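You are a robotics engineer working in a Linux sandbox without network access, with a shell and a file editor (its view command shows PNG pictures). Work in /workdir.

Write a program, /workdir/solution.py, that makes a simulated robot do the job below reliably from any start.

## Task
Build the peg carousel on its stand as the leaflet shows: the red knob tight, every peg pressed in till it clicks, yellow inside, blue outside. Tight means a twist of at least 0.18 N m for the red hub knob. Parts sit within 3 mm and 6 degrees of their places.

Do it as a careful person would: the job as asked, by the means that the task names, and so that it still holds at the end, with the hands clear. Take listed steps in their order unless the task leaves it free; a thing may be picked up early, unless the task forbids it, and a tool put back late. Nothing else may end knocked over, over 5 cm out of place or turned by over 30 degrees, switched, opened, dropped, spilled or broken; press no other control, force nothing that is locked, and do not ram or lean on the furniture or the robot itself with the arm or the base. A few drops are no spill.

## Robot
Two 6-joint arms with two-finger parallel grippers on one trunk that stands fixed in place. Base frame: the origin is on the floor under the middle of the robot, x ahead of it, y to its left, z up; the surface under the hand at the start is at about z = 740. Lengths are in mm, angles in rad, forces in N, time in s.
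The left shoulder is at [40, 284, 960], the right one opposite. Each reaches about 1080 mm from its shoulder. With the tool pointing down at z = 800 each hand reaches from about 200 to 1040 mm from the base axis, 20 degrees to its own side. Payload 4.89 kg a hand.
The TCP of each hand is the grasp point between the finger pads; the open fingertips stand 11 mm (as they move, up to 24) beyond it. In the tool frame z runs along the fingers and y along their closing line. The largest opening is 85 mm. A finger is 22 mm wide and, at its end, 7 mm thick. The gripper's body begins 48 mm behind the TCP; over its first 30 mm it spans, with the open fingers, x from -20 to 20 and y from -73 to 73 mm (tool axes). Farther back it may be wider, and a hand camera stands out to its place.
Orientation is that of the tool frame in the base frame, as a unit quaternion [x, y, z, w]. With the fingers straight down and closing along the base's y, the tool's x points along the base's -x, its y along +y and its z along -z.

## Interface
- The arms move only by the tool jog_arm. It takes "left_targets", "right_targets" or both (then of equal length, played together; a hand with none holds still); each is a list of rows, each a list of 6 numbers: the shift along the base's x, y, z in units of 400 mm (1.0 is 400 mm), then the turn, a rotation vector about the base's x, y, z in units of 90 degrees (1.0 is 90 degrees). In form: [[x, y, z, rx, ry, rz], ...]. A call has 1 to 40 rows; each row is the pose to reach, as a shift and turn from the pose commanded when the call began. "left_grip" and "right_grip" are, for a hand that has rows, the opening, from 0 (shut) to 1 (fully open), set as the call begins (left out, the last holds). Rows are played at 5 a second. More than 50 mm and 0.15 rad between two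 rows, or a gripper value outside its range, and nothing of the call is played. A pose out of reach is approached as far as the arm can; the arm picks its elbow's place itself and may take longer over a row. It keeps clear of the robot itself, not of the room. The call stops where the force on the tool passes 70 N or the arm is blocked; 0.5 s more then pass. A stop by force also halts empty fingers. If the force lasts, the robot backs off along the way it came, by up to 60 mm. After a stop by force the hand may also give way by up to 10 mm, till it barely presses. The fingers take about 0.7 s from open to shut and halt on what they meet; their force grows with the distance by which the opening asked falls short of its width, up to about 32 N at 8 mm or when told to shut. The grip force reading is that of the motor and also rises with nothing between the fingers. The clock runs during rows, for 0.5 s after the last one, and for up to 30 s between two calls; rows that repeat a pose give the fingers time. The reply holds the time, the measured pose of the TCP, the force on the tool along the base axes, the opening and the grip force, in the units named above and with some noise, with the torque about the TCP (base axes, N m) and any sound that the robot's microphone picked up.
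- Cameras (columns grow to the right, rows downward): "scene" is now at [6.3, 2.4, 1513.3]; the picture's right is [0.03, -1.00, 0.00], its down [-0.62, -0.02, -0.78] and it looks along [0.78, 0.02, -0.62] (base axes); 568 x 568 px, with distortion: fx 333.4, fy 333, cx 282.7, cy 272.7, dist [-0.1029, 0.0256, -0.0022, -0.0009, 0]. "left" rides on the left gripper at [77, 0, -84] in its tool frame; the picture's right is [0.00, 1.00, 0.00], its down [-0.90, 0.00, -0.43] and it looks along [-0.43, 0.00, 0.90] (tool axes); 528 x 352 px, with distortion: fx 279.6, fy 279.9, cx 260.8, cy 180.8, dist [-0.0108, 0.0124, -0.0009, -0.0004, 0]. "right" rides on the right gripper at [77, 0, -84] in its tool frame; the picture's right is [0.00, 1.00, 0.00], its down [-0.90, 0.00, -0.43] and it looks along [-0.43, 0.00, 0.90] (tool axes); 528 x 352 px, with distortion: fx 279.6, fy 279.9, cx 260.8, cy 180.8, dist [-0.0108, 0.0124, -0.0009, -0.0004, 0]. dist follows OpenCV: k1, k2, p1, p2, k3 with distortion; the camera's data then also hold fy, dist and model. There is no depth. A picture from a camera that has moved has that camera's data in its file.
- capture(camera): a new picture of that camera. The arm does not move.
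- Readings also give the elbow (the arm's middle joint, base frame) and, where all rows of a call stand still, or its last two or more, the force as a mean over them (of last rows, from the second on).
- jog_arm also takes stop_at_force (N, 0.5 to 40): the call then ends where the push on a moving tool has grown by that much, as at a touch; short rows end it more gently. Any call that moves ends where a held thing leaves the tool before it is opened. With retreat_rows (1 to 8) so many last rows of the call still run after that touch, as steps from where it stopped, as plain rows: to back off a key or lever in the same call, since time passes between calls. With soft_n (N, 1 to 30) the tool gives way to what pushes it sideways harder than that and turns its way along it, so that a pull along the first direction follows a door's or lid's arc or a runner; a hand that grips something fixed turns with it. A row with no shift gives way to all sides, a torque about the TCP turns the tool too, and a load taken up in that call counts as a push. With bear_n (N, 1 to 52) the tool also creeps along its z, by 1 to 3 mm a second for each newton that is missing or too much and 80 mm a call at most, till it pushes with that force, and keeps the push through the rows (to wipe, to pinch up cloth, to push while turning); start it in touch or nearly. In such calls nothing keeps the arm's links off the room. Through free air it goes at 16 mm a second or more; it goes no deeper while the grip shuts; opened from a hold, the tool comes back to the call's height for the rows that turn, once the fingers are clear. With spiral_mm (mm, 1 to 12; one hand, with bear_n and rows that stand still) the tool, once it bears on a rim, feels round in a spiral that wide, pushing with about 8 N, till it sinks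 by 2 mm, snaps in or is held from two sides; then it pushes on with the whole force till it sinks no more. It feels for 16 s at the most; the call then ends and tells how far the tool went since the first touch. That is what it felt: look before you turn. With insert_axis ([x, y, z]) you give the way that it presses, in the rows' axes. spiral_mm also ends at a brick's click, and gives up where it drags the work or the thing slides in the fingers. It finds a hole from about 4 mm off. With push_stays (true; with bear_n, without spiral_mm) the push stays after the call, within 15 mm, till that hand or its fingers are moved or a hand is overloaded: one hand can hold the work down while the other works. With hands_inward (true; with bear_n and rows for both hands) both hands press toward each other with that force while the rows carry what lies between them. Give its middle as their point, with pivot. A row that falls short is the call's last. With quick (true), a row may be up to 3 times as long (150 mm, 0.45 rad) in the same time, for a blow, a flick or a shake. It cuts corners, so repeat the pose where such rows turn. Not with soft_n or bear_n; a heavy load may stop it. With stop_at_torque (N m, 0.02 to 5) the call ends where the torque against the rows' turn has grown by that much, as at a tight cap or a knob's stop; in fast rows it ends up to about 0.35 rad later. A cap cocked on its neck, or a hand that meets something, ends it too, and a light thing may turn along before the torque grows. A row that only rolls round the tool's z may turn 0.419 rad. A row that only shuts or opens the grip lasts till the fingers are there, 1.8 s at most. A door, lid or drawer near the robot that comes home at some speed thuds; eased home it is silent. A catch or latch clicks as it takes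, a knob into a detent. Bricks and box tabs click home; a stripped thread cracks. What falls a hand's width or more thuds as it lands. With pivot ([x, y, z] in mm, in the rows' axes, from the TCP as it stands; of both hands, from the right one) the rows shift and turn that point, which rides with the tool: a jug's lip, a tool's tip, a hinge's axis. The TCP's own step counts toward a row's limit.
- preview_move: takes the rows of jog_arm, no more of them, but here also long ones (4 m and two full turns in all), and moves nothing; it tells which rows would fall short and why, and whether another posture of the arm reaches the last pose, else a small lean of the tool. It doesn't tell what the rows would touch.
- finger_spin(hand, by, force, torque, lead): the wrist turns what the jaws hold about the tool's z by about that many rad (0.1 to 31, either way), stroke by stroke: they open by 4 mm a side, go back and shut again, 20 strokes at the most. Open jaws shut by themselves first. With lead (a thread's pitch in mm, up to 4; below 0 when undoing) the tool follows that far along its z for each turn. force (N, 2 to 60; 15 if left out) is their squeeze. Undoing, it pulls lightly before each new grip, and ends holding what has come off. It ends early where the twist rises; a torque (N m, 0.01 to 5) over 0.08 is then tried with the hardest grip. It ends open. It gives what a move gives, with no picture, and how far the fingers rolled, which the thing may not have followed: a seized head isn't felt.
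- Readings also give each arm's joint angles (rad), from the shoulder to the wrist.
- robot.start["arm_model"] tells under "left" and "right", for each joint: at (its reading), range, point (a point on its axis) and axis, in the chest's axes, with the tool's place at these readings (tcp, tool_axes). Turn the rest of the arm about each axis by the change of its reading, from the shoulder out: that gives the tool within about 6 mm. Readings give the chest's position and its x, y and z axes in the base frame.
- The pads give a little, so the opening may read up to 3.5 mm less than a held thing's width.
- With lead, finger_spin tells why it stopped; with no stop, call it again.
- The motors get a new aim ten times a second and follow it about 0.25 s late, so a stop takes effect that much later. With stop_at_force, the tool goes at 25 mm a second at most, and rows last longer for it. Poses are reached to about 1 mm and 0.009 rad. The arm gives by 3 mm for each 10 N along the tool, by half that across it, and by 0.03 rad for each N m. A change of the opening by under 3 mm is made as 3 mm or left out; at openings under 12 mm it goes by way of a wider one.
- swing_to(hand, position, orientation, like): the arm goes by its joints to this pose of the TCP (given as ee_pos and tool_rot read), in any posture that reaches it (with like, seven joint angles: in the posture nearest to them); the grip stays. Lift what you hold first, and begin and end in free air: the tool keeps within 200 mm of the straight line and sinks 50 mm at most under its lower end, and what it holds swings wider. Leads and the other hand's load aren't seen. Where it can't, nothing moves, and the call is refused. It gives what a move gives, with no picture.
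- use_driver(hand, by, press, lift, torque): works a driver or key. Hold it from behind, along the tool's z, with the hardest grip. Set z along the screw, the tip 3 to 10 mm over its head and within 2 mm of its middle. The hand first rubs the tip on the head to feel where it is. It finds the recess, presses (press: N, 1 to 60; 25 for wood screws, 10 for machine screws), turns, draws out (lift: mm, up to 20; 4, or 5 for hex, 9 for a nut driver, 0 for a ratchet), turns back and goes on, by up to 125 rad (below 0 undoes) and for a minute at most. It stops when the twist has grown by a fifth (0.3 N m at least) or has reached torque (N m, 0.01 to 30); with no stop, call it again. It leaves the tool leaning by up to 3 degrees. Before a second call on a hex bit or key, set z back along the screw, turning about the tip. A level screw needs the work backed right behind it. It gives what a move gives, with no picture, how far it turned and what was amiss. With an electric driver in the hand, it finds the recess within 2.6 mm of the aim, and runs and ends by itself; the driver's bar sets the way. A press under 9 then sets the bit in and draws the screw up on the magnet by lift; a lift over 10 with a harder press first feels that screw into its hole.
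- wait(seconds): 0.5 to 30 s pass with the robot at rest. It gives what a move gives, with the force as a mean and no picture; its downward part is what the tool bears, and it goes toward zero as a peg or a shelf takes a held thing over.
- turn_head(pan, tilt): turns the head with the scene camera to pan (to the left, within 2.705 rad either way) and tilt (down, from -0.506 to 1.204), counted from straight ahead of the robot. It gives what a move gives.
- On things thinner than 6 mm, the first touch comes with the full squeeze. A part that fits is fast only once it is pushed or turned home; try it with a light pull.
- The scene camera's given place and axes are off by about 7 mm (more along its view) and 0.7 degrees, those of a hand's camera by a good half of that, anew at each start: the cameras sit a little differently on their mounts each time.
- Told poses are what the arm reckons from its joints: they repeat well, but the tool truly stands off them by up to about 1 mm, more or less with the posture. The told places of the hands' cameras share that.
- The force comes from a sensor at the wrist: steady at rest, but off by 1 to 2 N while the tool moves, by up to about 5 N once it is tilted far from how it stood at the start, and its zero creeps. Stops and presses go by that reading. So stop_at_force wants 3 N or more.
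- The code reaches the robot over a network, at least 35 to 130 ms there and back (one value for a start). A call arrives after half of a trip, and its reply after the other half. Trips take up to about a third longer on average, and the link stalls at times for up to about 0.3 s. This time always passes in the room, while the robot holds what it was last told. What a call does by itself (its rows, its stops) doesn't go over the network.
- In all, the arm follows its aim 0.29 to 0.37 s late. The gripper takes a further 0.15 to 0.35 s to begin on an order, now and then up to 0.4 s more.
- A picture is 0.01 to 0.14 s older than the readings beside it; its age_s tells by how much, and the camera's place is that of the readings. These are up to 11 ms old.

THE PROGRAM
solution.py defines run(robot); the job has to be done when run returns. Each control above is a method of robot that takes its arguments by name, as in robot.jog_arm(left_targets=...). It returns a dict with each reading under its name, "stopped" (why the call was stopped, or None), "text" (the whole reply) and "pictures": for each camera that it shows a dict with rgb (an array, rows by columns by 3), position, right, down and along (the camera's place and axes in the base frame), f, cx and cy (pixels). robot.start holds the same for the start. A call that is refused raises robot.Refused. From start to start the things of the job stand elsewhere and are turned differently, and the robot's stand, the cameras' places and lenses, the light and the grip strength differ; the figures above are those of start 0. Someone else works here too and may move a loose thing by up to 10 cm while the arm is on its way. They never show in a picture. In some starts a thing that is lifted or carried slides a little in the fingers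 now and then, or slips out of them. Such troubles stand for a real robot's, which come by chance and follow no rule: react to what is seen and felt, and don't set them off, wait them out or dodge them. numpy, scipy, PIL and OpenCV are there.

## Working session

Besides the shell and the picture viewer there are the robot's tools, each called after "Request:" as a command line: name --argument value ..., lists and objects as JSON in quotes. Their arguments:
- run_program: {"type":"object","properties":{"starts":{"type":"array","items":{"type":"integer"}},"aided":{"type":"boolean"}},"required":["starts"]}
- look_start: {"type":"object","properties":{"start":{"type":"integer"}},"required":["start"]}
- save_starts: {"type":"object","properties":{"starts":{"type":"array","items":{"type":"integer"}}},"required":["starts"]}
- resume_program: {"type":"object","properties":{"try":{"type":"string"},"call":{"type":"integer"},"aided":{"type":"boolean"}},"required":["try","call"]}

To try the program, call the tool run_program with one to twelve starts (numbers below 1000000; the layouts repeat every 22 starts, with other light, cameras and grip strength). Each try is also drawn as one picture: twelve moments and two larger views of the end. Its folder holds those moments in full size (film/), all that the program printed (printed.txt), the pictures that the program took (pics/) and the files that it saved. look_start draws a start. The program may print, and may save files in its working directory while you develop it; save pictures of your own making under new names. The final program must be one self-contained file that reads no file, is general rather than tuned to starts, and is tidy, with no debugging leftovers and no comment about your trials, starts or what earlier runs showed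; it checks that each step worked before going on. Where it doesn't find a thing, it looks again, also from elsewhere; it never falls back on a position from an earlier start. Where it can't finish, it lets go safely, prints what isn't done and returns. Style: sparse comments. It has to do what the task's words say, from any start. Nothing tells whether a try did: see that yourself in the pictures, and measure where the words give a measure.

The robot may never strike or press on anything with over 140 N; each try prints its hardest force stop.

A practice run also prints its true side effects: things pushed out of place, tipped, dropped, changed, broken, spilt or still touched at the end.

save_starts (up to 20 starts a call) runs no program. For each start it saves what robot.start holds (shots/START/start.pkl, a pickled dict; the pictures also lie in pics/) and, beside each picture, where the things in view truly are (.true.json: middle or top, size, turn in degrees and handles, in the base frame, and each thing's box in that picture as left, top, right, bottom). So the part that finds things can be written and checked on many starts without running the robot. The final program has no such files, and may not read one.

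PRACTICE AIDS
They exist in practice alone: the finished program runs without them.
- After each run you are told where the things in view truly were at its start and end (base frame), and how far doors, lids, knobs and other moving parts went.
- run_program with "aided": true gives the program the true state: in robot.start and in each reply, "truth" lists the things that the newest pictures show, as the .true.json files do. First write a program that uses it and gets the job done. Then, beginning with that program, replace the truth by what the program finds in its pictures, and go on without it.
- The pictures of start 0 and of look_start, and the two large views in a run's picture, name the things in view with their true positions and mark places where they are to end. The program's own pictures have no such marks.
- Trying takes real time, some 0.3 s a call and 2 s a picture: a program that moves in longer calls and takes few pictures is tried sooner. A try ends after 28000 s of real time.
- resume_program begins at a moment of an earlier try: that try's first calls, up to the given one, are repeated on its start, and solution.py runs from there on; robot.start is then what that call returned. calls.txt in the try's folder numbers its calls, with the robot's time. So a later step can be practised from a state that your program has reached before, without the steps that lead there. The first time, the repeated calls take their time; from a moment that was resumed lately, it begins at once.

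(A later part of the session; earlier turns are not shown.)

View /tmp/ROT1.png

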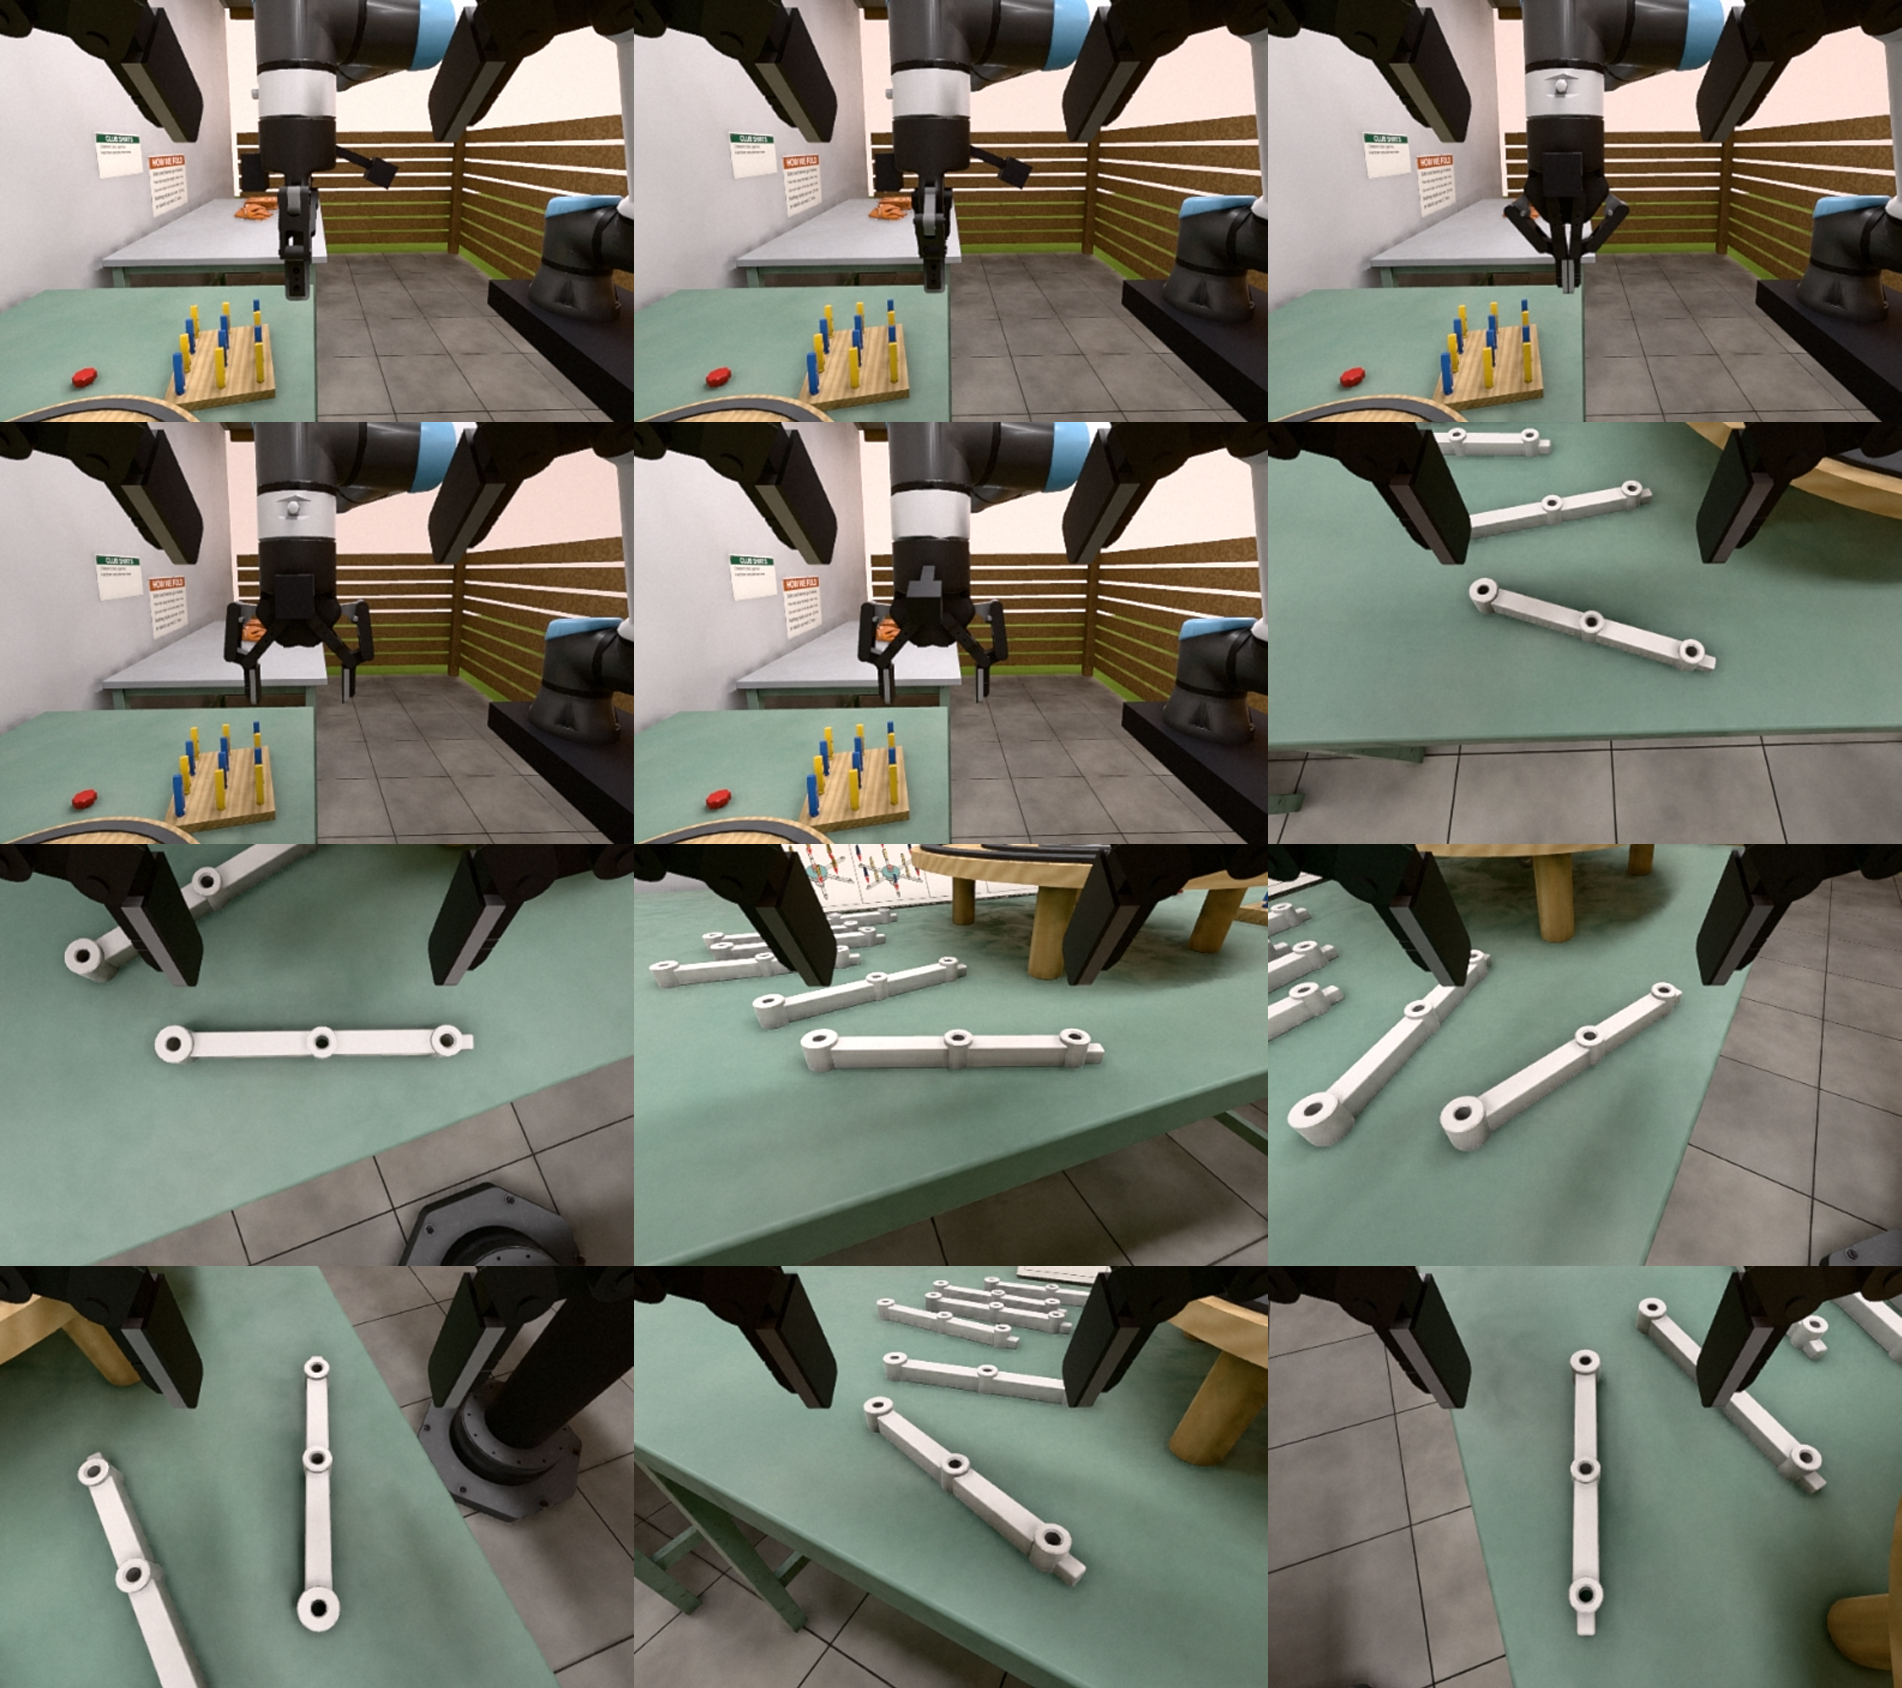

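View /tmp/ROT2.png

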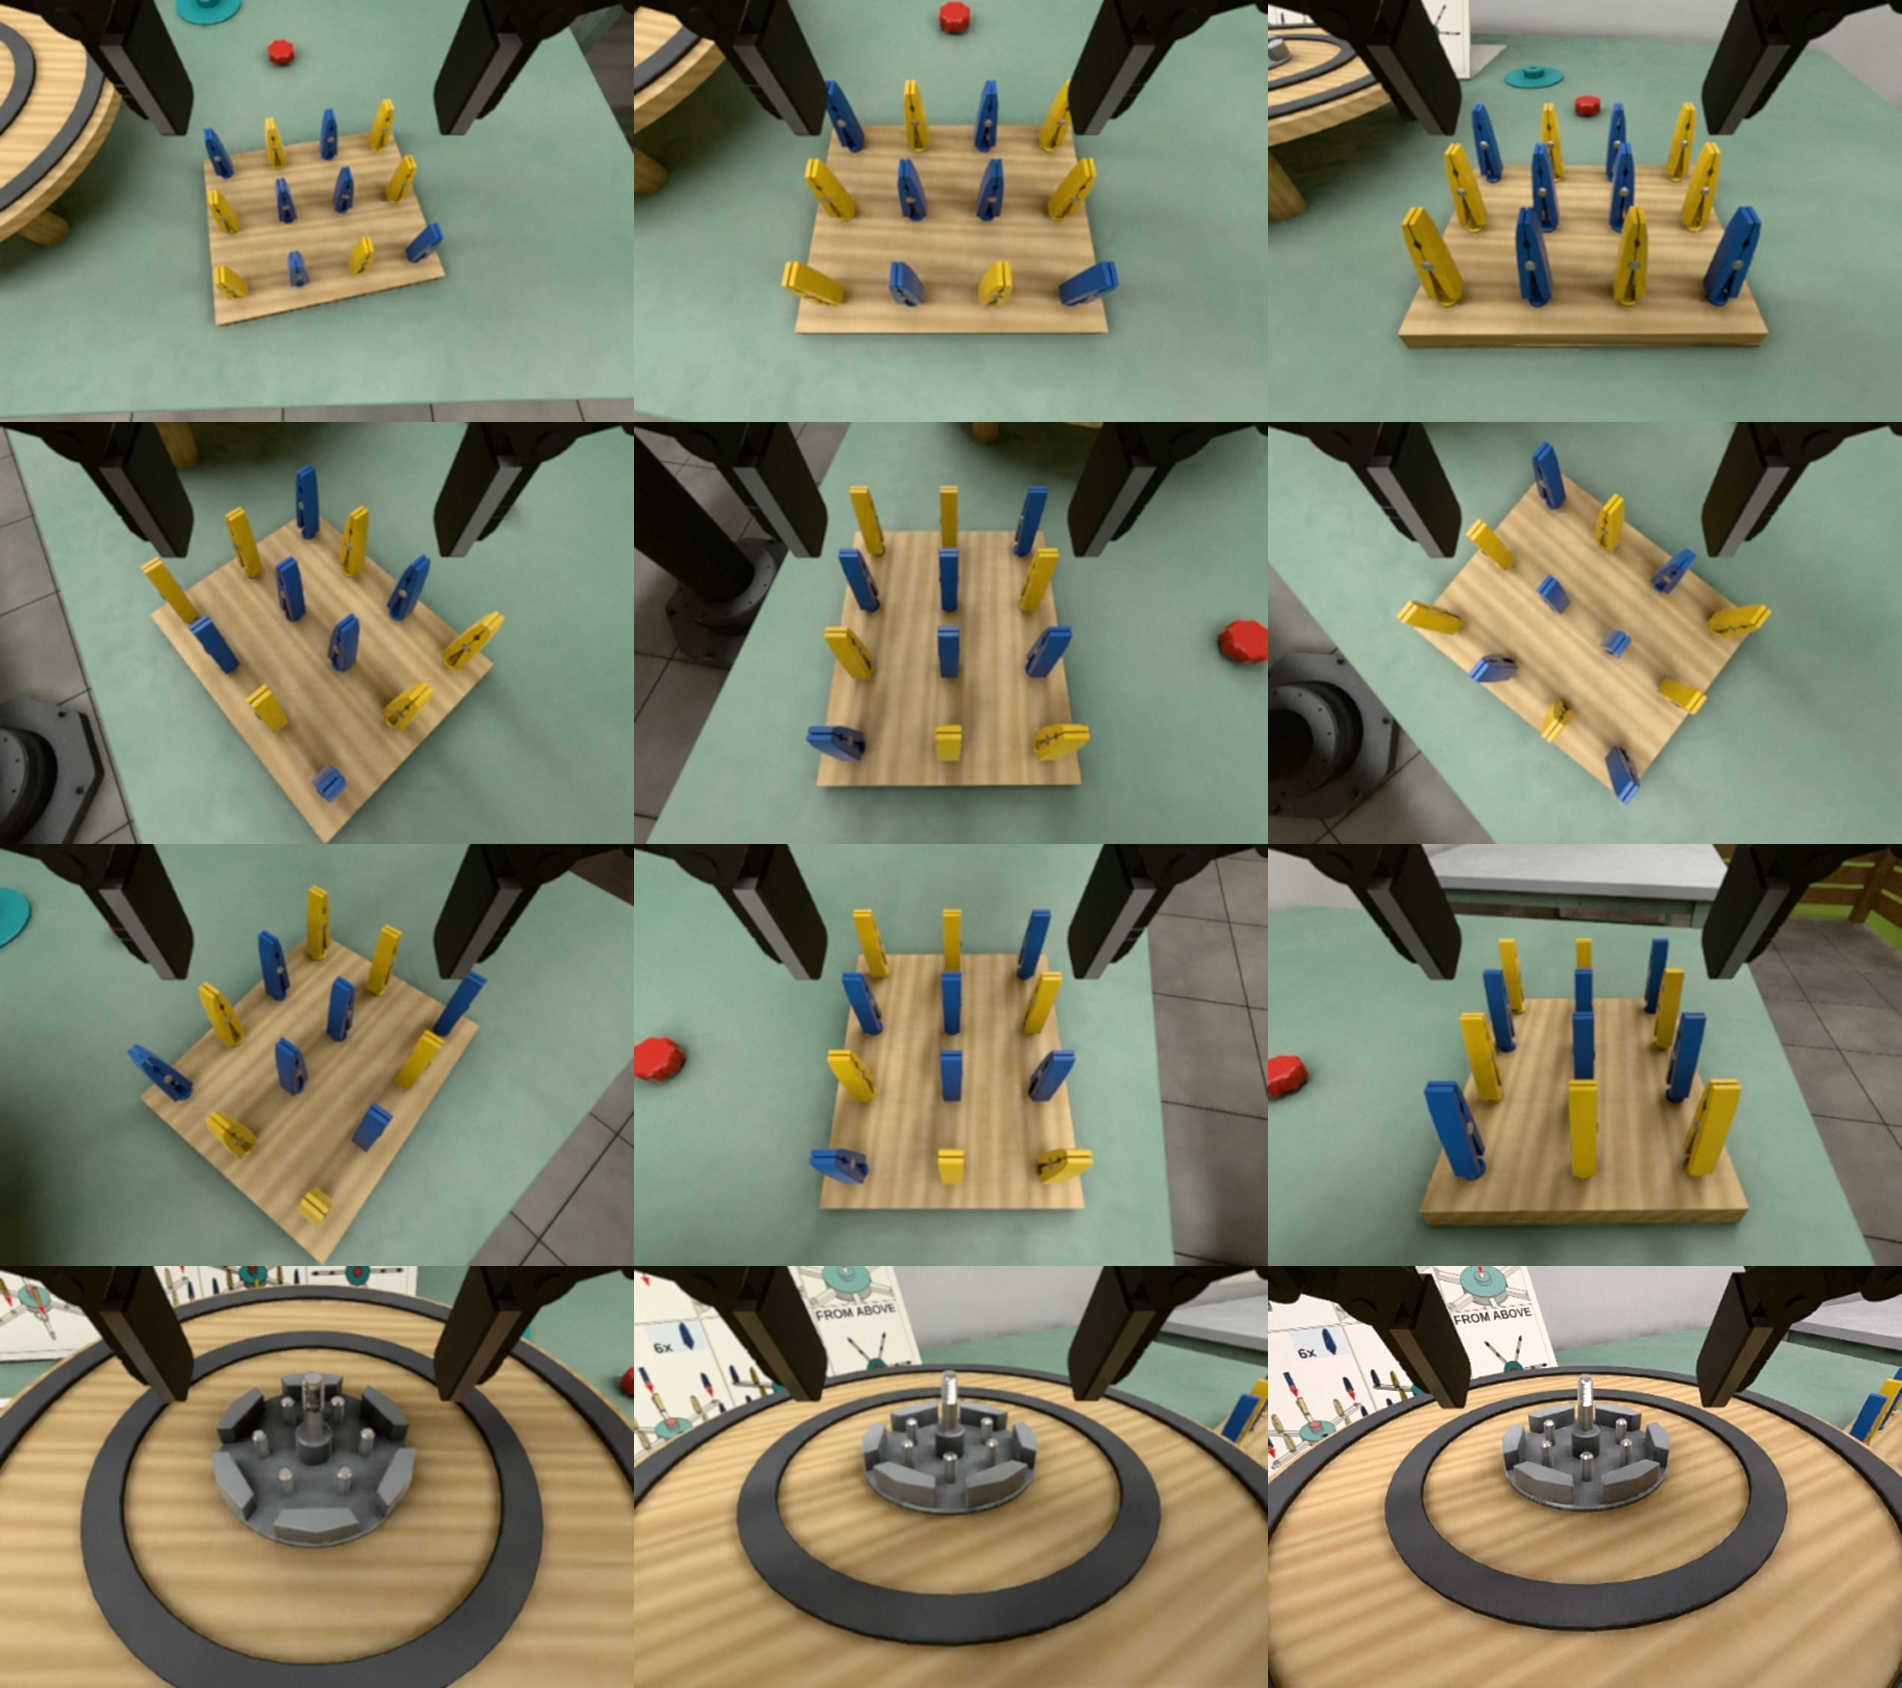

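```bash
cd /workdir; cat > dev/vis0.py <<'EOF'
import numpy as np, cv2, pickle, glob
from scipy.optimize import least_squares
from scipy.spatial.transform import Rotation as Rot
np.set_printoptions(precision=2,suppress=True,linewidth=200)
def rv(v): return Rot.from_rotvec(v).as_matrix()
class View:
    def __init__(s,pic):
        s.rgb=pic['rgb']; s.img=pic['rgb'].astype(np.float32)
        R=np.array([pic['right'],pic['down'],pic['along']],float).T
        u,_,vt=np.linalg.svd(R); s.R0=u@vt; s.c0=np.array(pic['position'],float)
        s.K=np.array([[pic['f'],0,pic['cx']],[0,pic.get('fy',pic['f']),pic['cy']],[0,0,1]]); s.dist=np.array(pic.get('dist',np.zeros(5)),float)
        s.set(np.zeros(6))
    def set(s,o): s.c=s.c0+s.R0@o[:3]; s.R=s.R0@rv(o[3:]/200)
    def project(s,P):
        q=(np.asarray(P,float)-s.c)@s.R; z=np.maximum(q[...,2],1); x=q[...,0]/z; y=q[...,1]/z
        k1,k2,p1,p2,k3=s.dist; r2=np.minimum(x*x+y*y,3); k=1+r2*(k1+r2*(k2+r2*k3))
        return np.stack([s.K[0,0]*(x*k+2*p1*x*y+p2*(r2+2*x*x))+s.K[0,2], s.K[1,1]*(y*k+p1*(r2+2*y*y)+2*p2*x*y)+s.K[1,2]],-1)
    def ray(s,uv):
        x=cv2.undistortPoints(np.array(uv,float).reshape(-1,1,2),s.K,s.dist)[:,0]
        return np.c_[x,np.ones(len(x))]@s.R.T
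    def hit(s,uv,z):
        r=s.ray(uv); return s.c+r*((z-s.c[2])/r[:,2:])
    def ortho(s,c,half,res,z,yaw=0):
        g=np.arange(-half,half,res); X,Y=np.meshgrid(g,-g)
        P=np.stack([c[0]+X*np.cos(yaw)-Y*np.sin(yaw),c[1]+X*np.sin(yaw)+Y*np.cos(yaw),X*0+z],-1)
        uv=s.project(P).astype(np.float32); return cv2.remap(s.rgb,uv[...,0],uv[...,1],cv2.INTER_CUBIC)
def load(f):
    d=pickle.load(open(f,'rb')); v=View(d['pic']); v.r=d['r']; v.name=f[-7:-4]; return v
def edges(v,F,P,N,reach,thr):
    uv=v.project(P); T=np.cross(N,[0,0,1.]); t=v.project(P+0.2*T)-uv; t/=np.linalg.norm(t,axis=1,keepdims=True)
    n=np.c_[-t[:,1],t[:,0]]; n*=np.sign(((v.project(P+0.2*N)-uv)*n).sum(1))[:,None]
    k=np.arange(-reach-1,reach+1.01,0.25); S=(uv[:,None]+k[None,:,None]*n[:,None]).astype(np.float32)
    pr=cv2.remap(F,S[...,0],S[...,1],cv2.INTER_CUBIC); g=pr[:,6:]-pr[:,:-6]; kk=k[3:-3]
    i=g.argmax(1); j=np.clip(i,1,g.shape[1]-2); a=np.arange(len(g)); l,m,r=g[a,j-1],g[a,j],g[a,j+1]
    d=kk[j]+0.125*(l-r)/np.minimum(l-2*m+r,-1e-6)
    h,w=F.shape; ok=(i==j)&(m>thr)&(uv[:,0]>3)&(uv[:,0]<w-4)&(uv[:,1]>3)&(uv[:,1]<h-4)
    return uv+d[:,None]*n,n,ok
EOF
cat > dev/fitstand.py <<'EOF'
import sys; sys.path.insert(0,'dev')
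from vis0 import *
V=[load(f) for f in sorted(glob.glob('runs/004_start0/[LR]*.pkl'))]
a=np.linspace(0,2*np.pi,120,endpoint=False); U=np.c_[np.cos(a),np.sin(a),a*0]
x=np.r_[828,34,818,815, 83,102,152,171, np.zeros(12),0,0]
x[2:8]=[float(s) for s in sys.argv[1:7]]
def pts(x,v,k,top=None):
    N=U*(1 if k%2 else -1); P=np.r_[x[:2],x[2]]+U*x[4+k]
    if top is None: top=((v.c-P)*N).sum(1)<0
    P[:,2]=np.where(top,x[2],x[3]); return P,N,top
def setc(x):
    for v in V: v.set(x[8:14] if v.name[0]=='L' else x[14:20])
for reach in [12,8,4,2,2]:
    setc(x); obs=[]
    for v in V:
        F=v.img[...,0]
        for k in range(4):
            P,N,top=pts(x,v,k); e,n,ok=edges(v,F,P,N,reach,25)
            ok&=~((e[:,1]>225)&(abs(e[:,0]-264)>85))
            obs.append((v,k,top,e,n,ok))
    def res(x):
        setc(x); return np.concatenate([(((v.project(pts(x,v,k,top)[0])-e)*n).sum(1)+x[20+(v.name[0]=='R')])[ok] for v,k,top,e,n,ok in obs])
    s=least_squares(res,x,loss='cauchy',f_scale=reach/6); x=s.x
    print(reach,len(s.fun),np.median(abs(s.fun)),x)
setc(x)
for v in V:
    o=[o for o in obs if o[0] is v]
    def r1(d): return np.concatenate([(((v.project(pts(x,v,k,top)[0]+d)-e)*n).sum(1)+x[20+(v.name[0]=='R')])[ok] for v,k,top,e,n,ok in o])
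    s=least_squares(r1,np.zeros(3),loss='cauchy',f_scale=0.3); print(v.name,len(s.fun),s.x,np.median(abs(s.fun)).round(2))
np.save('/tmp/x0.npy',x)
EOF
cat > /tmp/o.py <<'EOF'
import sys; sys.path.insert(0,'dev')
from vis0 import *
ims=[]
for n in ['L00','L05','R04']:
    v=load(f'runs/004_start0/{n}.pkl'); im=v.ortho([828,34],200,0.7,818)[...,::-1].copy()
    for r in (50,100,150,200): cv2.circle(im,(286,286),int(r/0.7),(0,255,0),1)
    ims.append(im)
cv2.imwrite('/tmp/a.png',np.hstack(ims))
EOF
python3 /tmp/o.py
```

```text
(no output)
```

View /tmp/a.png

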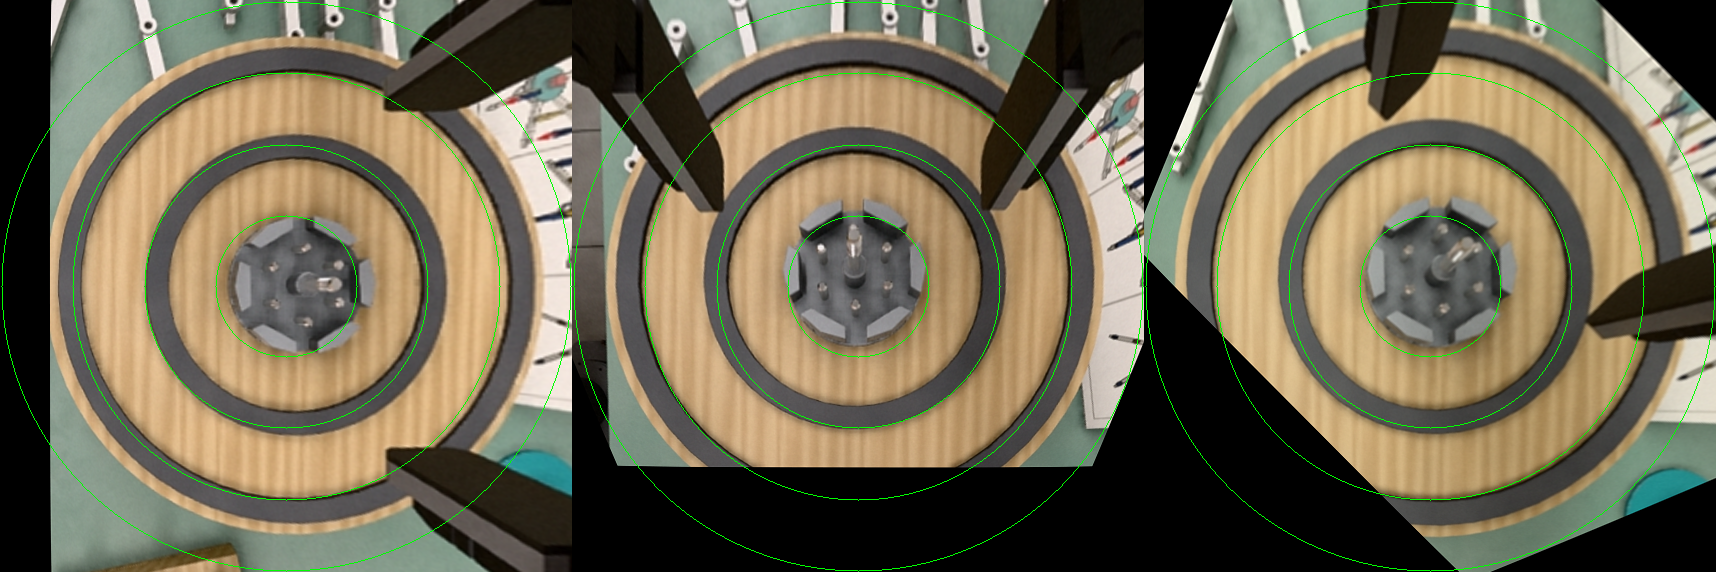

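```bash
cd /workdir; python3 dev/fitstand.py 830 827 85 101 143 159
```

```text
12 9240 0.3100820149186007 [827.85  33.29 827.79 825.31  86.71 102.74 146.54 162.54  -2.28  -1.35  -4.77   0.32   0.02   1.2   -2.38  -1.85   3.94   0.47   0.06   0.06   0.06  -0.02]
8 9260 0.29351677623975375 [827.85  33.26 827.74 825.28  86.72 102.72 146.53 162.51  -2.3   -1.4   -4.68   0.29   0.03   1.25  -2.42  -1.94   4.04   0.43   0.06   0.02   0.07  -0.01]
4 9232 0.2656849874186389 [827.87  33.15 827.69 825.23  86.74 102.72 146.53 162.5   -2.42  -1.43  -4.64   0.29   0.08   1.19  -2.47  -2.07   4.09   0.36  -0.03   0.29   0.08  -0.01]
2 9238 0.25072748391499544 [827.88  33.08 827.66 825.18  86.74 102.72 146.54 162.5   -2.51  -1.48  -4.61   0.26   0.11   1.14  -2.51  -2.2    4.14   0.28  -0.11   0.49   0.08  -0.01]
2 9222 0.250098105615471 [827.88  33.07 827.67 825.19  86.74 102.71 146.54 162.49  -2.52  -1.47  -4.61   0.26   0.12   1.13  -2.52  -2.19   4.14   0.28  -0.1    0.48   0.08  -0.  ]
L00 443 [ 0.08 -0.5   0.6 ] 0.11
L01 368 [-0.07 -0.18  0.42] 0.11
L02 397 [ 0.13 -0.07  0.11] 0.11
L03 246 [-0.13  0.02 -0.41] 0.17
L04 366 [-0.1  -0.03 -0.43] 0.11
L05 362 [-0.03 -0.01 -0.26] 0.12
L06 400 [-0.05 -0.19 -0.06] 0.12
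L07 374 [ 0.07 -0.08 -0.43] 0.11
L09 363 [ 0.18 -0.07  0.11] 0.11
L10 364 [ 0.04 -0.16  0.23] 0.14
L11 401 [0.25 0.02 0.16] 0.13
L12 375 [ 0.09 -0.15  0.45] 0.13
L13 319 [-0.18  0.08  0.19] 0.18
L14 475 [-0.15 -0.09 -0.21] 0.1
R00 437 [-0.1   0.24 -0.  ] 0.13
R01 354 [-0.04  0.04  0.17] 0.14
R02 389 [-0.    0.11 -0.12] 0.12
R03 227 [0.16 0.09 0.52] 0.16
R04 353 [ 0.28  0.2  -0.23] 0.15
R05 350 [ 0.43  0.77 -0.4 ] 0.15
R07 365 [ 0.64  0.56 -0.11] 0.15
R09 351 [-0.61  0.47 -0.01] 0.16
R11 373 [-0.82  1.37  0.08] 0.14
R13 299 [-0.54  0.1   0.03] 0.14
R14 471 [-0.2  -0.1  -0.23] 0.12
```

```bash
cd /workdir; cat > dev/cal0.py <<'EOF'
import sys; sys.path.insert(0,'dev')
from vis0 import *
x0=np.load('/tmp/x0.npy')
def cl(n,run='004_start0'):
    v=load(f'runs/{run}/{n}.pkl'); v.set(x0[8:14] if n[0] in 'LAG' else x0[14:20]); return v
def vert(v,o,d,w,z0,z1,res,grid=10):
    s=np.arange(-w,w,res); z=np.arange(z1,z0,-res); S,Z=np.meshgrid(s,z)
    P=np.stack([o[0]+S*d[0],o[1]+S*d[1],Z],-1); uv=v.project(P).astype(np.float32)
    im=cv2.remap(v.rgb,uv[...,0],uv[...,1],cv2.INTER_CUBIC)[...,::-1].copy()
    for k in range(int(np.ceil(z0/grid))*grid,int(z1)+1,grid):
        y=int(round((z1-k)/res)); im[max(y,0):y+1,::6]=(0,0,255); cv2.putText(im,str(k),(0,y-2),0,0.4,(255,0,255),1)
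    for k in range(-int(w//grid)*grid,int(w)+1,grid):
        x=int(round((k+w)/res)); im[::6,x:x+1]=(0,0,255); cv2.putText(im,str(k),(x+2,12),0,0.4,(255,0,255),1)
    return im
def gridded(im,half,res,grid=10):
    im=np.ascontiguousarray(im[...,::-1]).astype(np.uint8)
    for k in range(-int(half//grid)*grid,int(half)+1,grid):
        x=int(round((k+half)/res)); im[::6,x:x+1]=(0,0,255); im[x:x+1,::6]=(0,0,255); cv2.putText(im,str(k),(x+2,12),0,0.4,(255,0,255),1)
    return im
EOF
cat > /tmp/o.py <<'EOF'
exec(open('dev/cal0.py').read())
c=x0[:2]
L=[cl(f'L{i:02d}') for i in (1,3,4,5,6,7,9,10,11,12)]
ims=[gridded(np.median([v.ortho(c,52,0.16,z,np.radians(1)) for v in L],0),52,0.16) for z in (828,838,841)]
a=np.hstack(ims)
d=np.array([np.cos(np.radians(-119)),np.sin(np.radians(-119))])
b=np.hstack([vert(cl('L13'),c,d,52,810,880,0.16), vert(cl('L13'),c+26*np.array([np.cos(np.radians(151)),np.sin(np.radians(151))]),d,52,810,880,0.16),vert(cl('L02'),c,[0,-1],52,810,880,0.16)])
cv2.imwrite('/tmp/a.png',np.vstack([a,b]))
EOF
python3 /tmp/o.py
```

```text
(no output)
```

View /tmp/a.png

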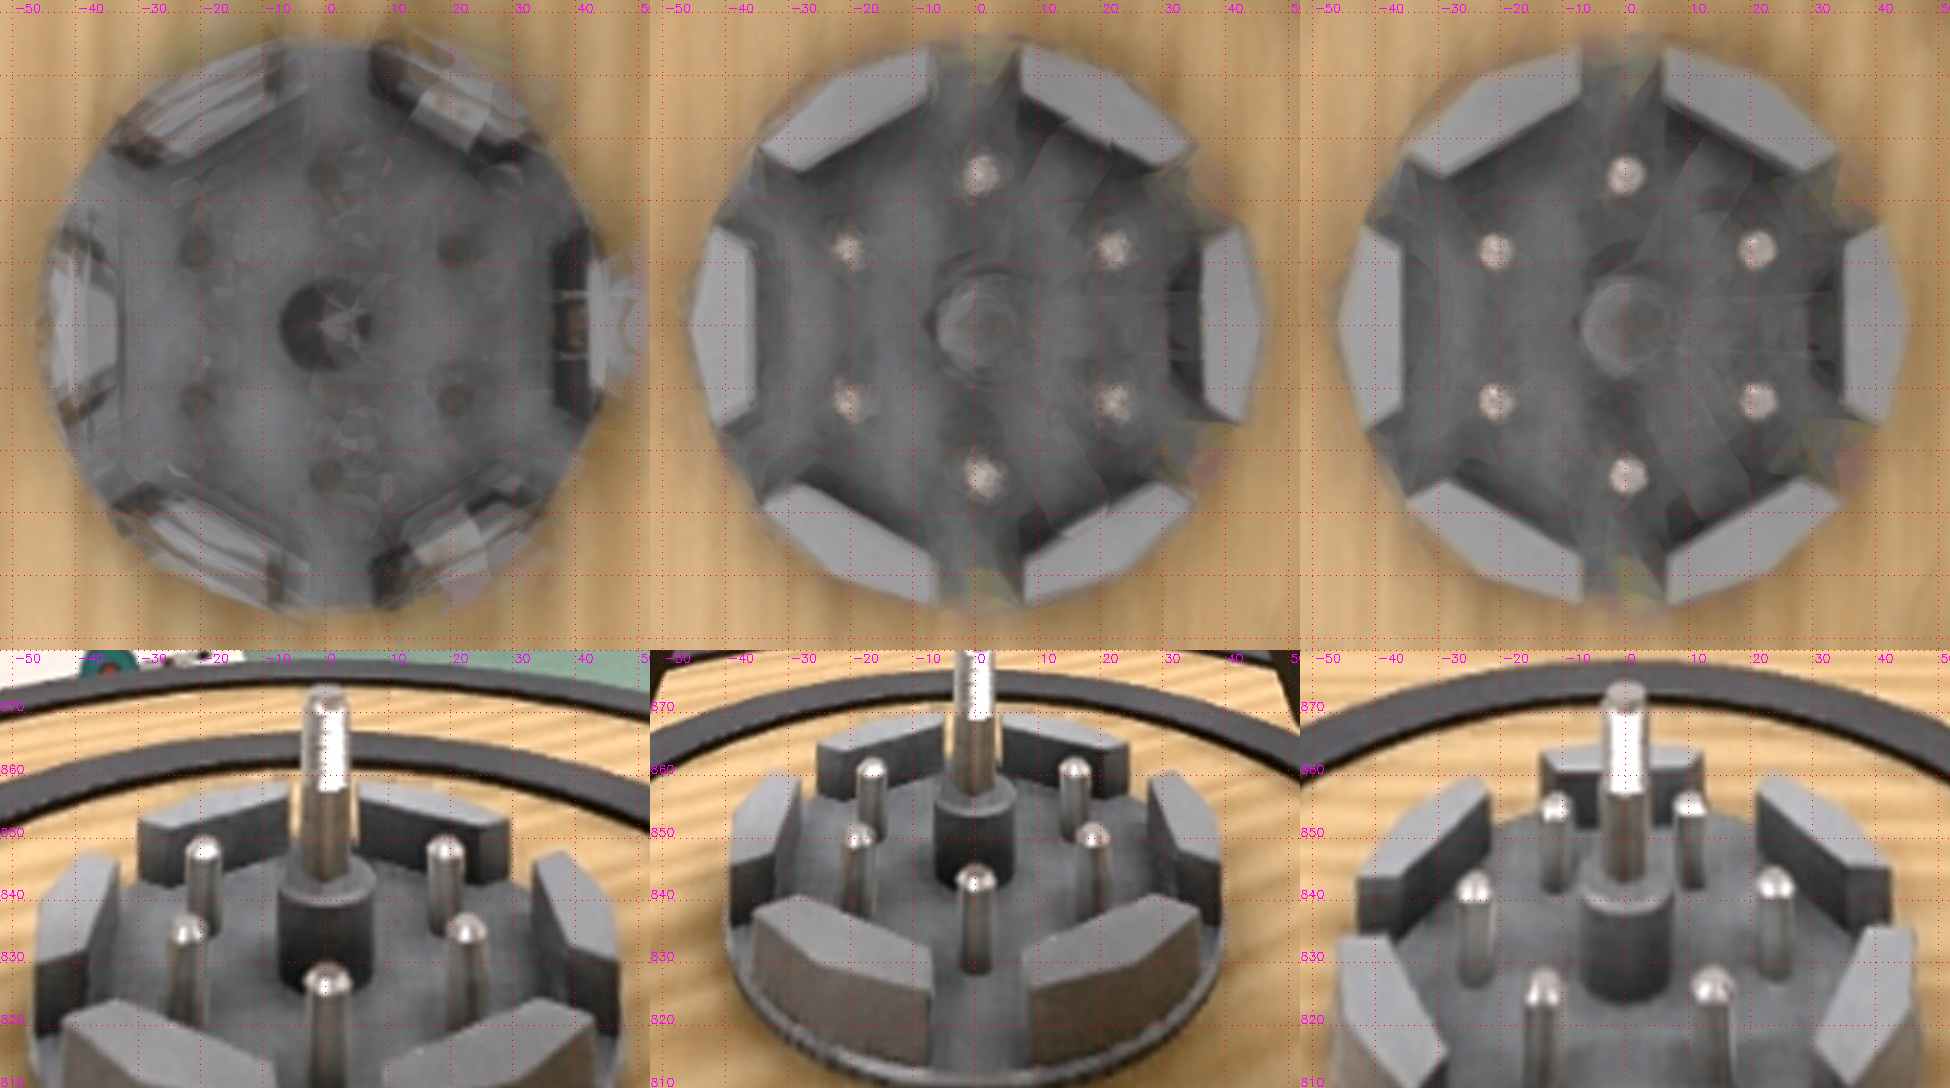

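```bash
cd /workdir; cat > /tmp/o.py <<'EOF'
exec(open('dev/cal0.py').read())
c=np.array([642,236.]); y=np.radians(-109)
A=[cl(f'A{i:02d}') for i in range(7)]
def band(z,vs): 
    im=gridded(np.median([v.ortho(c,85,0.1,z,y) for v in vs],0),85,0.1); return np.vstack([im[:20],im[720:980]])
d=np.array([np.cos(y),np.sin(y)])
b=vert(A[2],c,d,85,730,765,0.1)
cv2.imwrite('/tmp/a.png',np.vstack([band(756,A),band(754,A),band(756,A[1:2]),b]))
pg=np.array([746,-288.]); y=np.radians(-78); d=np.array([np.cos(y),np.sin(y)]); e=np.array([-d[1],d[0]])
o=[vert(cl('b2','003_start0'),[677,-250],d,18,745,830,0.12),vert(cl('B02'),[688,-301],d,18,745,830,0.12),vert(cl('B02'),[698,-352],d,18,745,830,0.12),vert(cl('B08'),[736,-238],e,18,745,830,0.12),vert(cl('B08'),[794,-225],e,18,745,830,0.12)]
a=np.hstack(o)
b=np.hstack([vert(cl('b4','003_start0'),[1083,-162],[0,-1],52,725,775,0.1),vert(cl('b3','003_start0'),[973,-270],[0,-1],23,725,775,0.1)])
cv2.imwrite('/tmp/b.png',np.vstack([a,b]))
EOF
python3 /tmp/o.py
```

```text
(no output)
```

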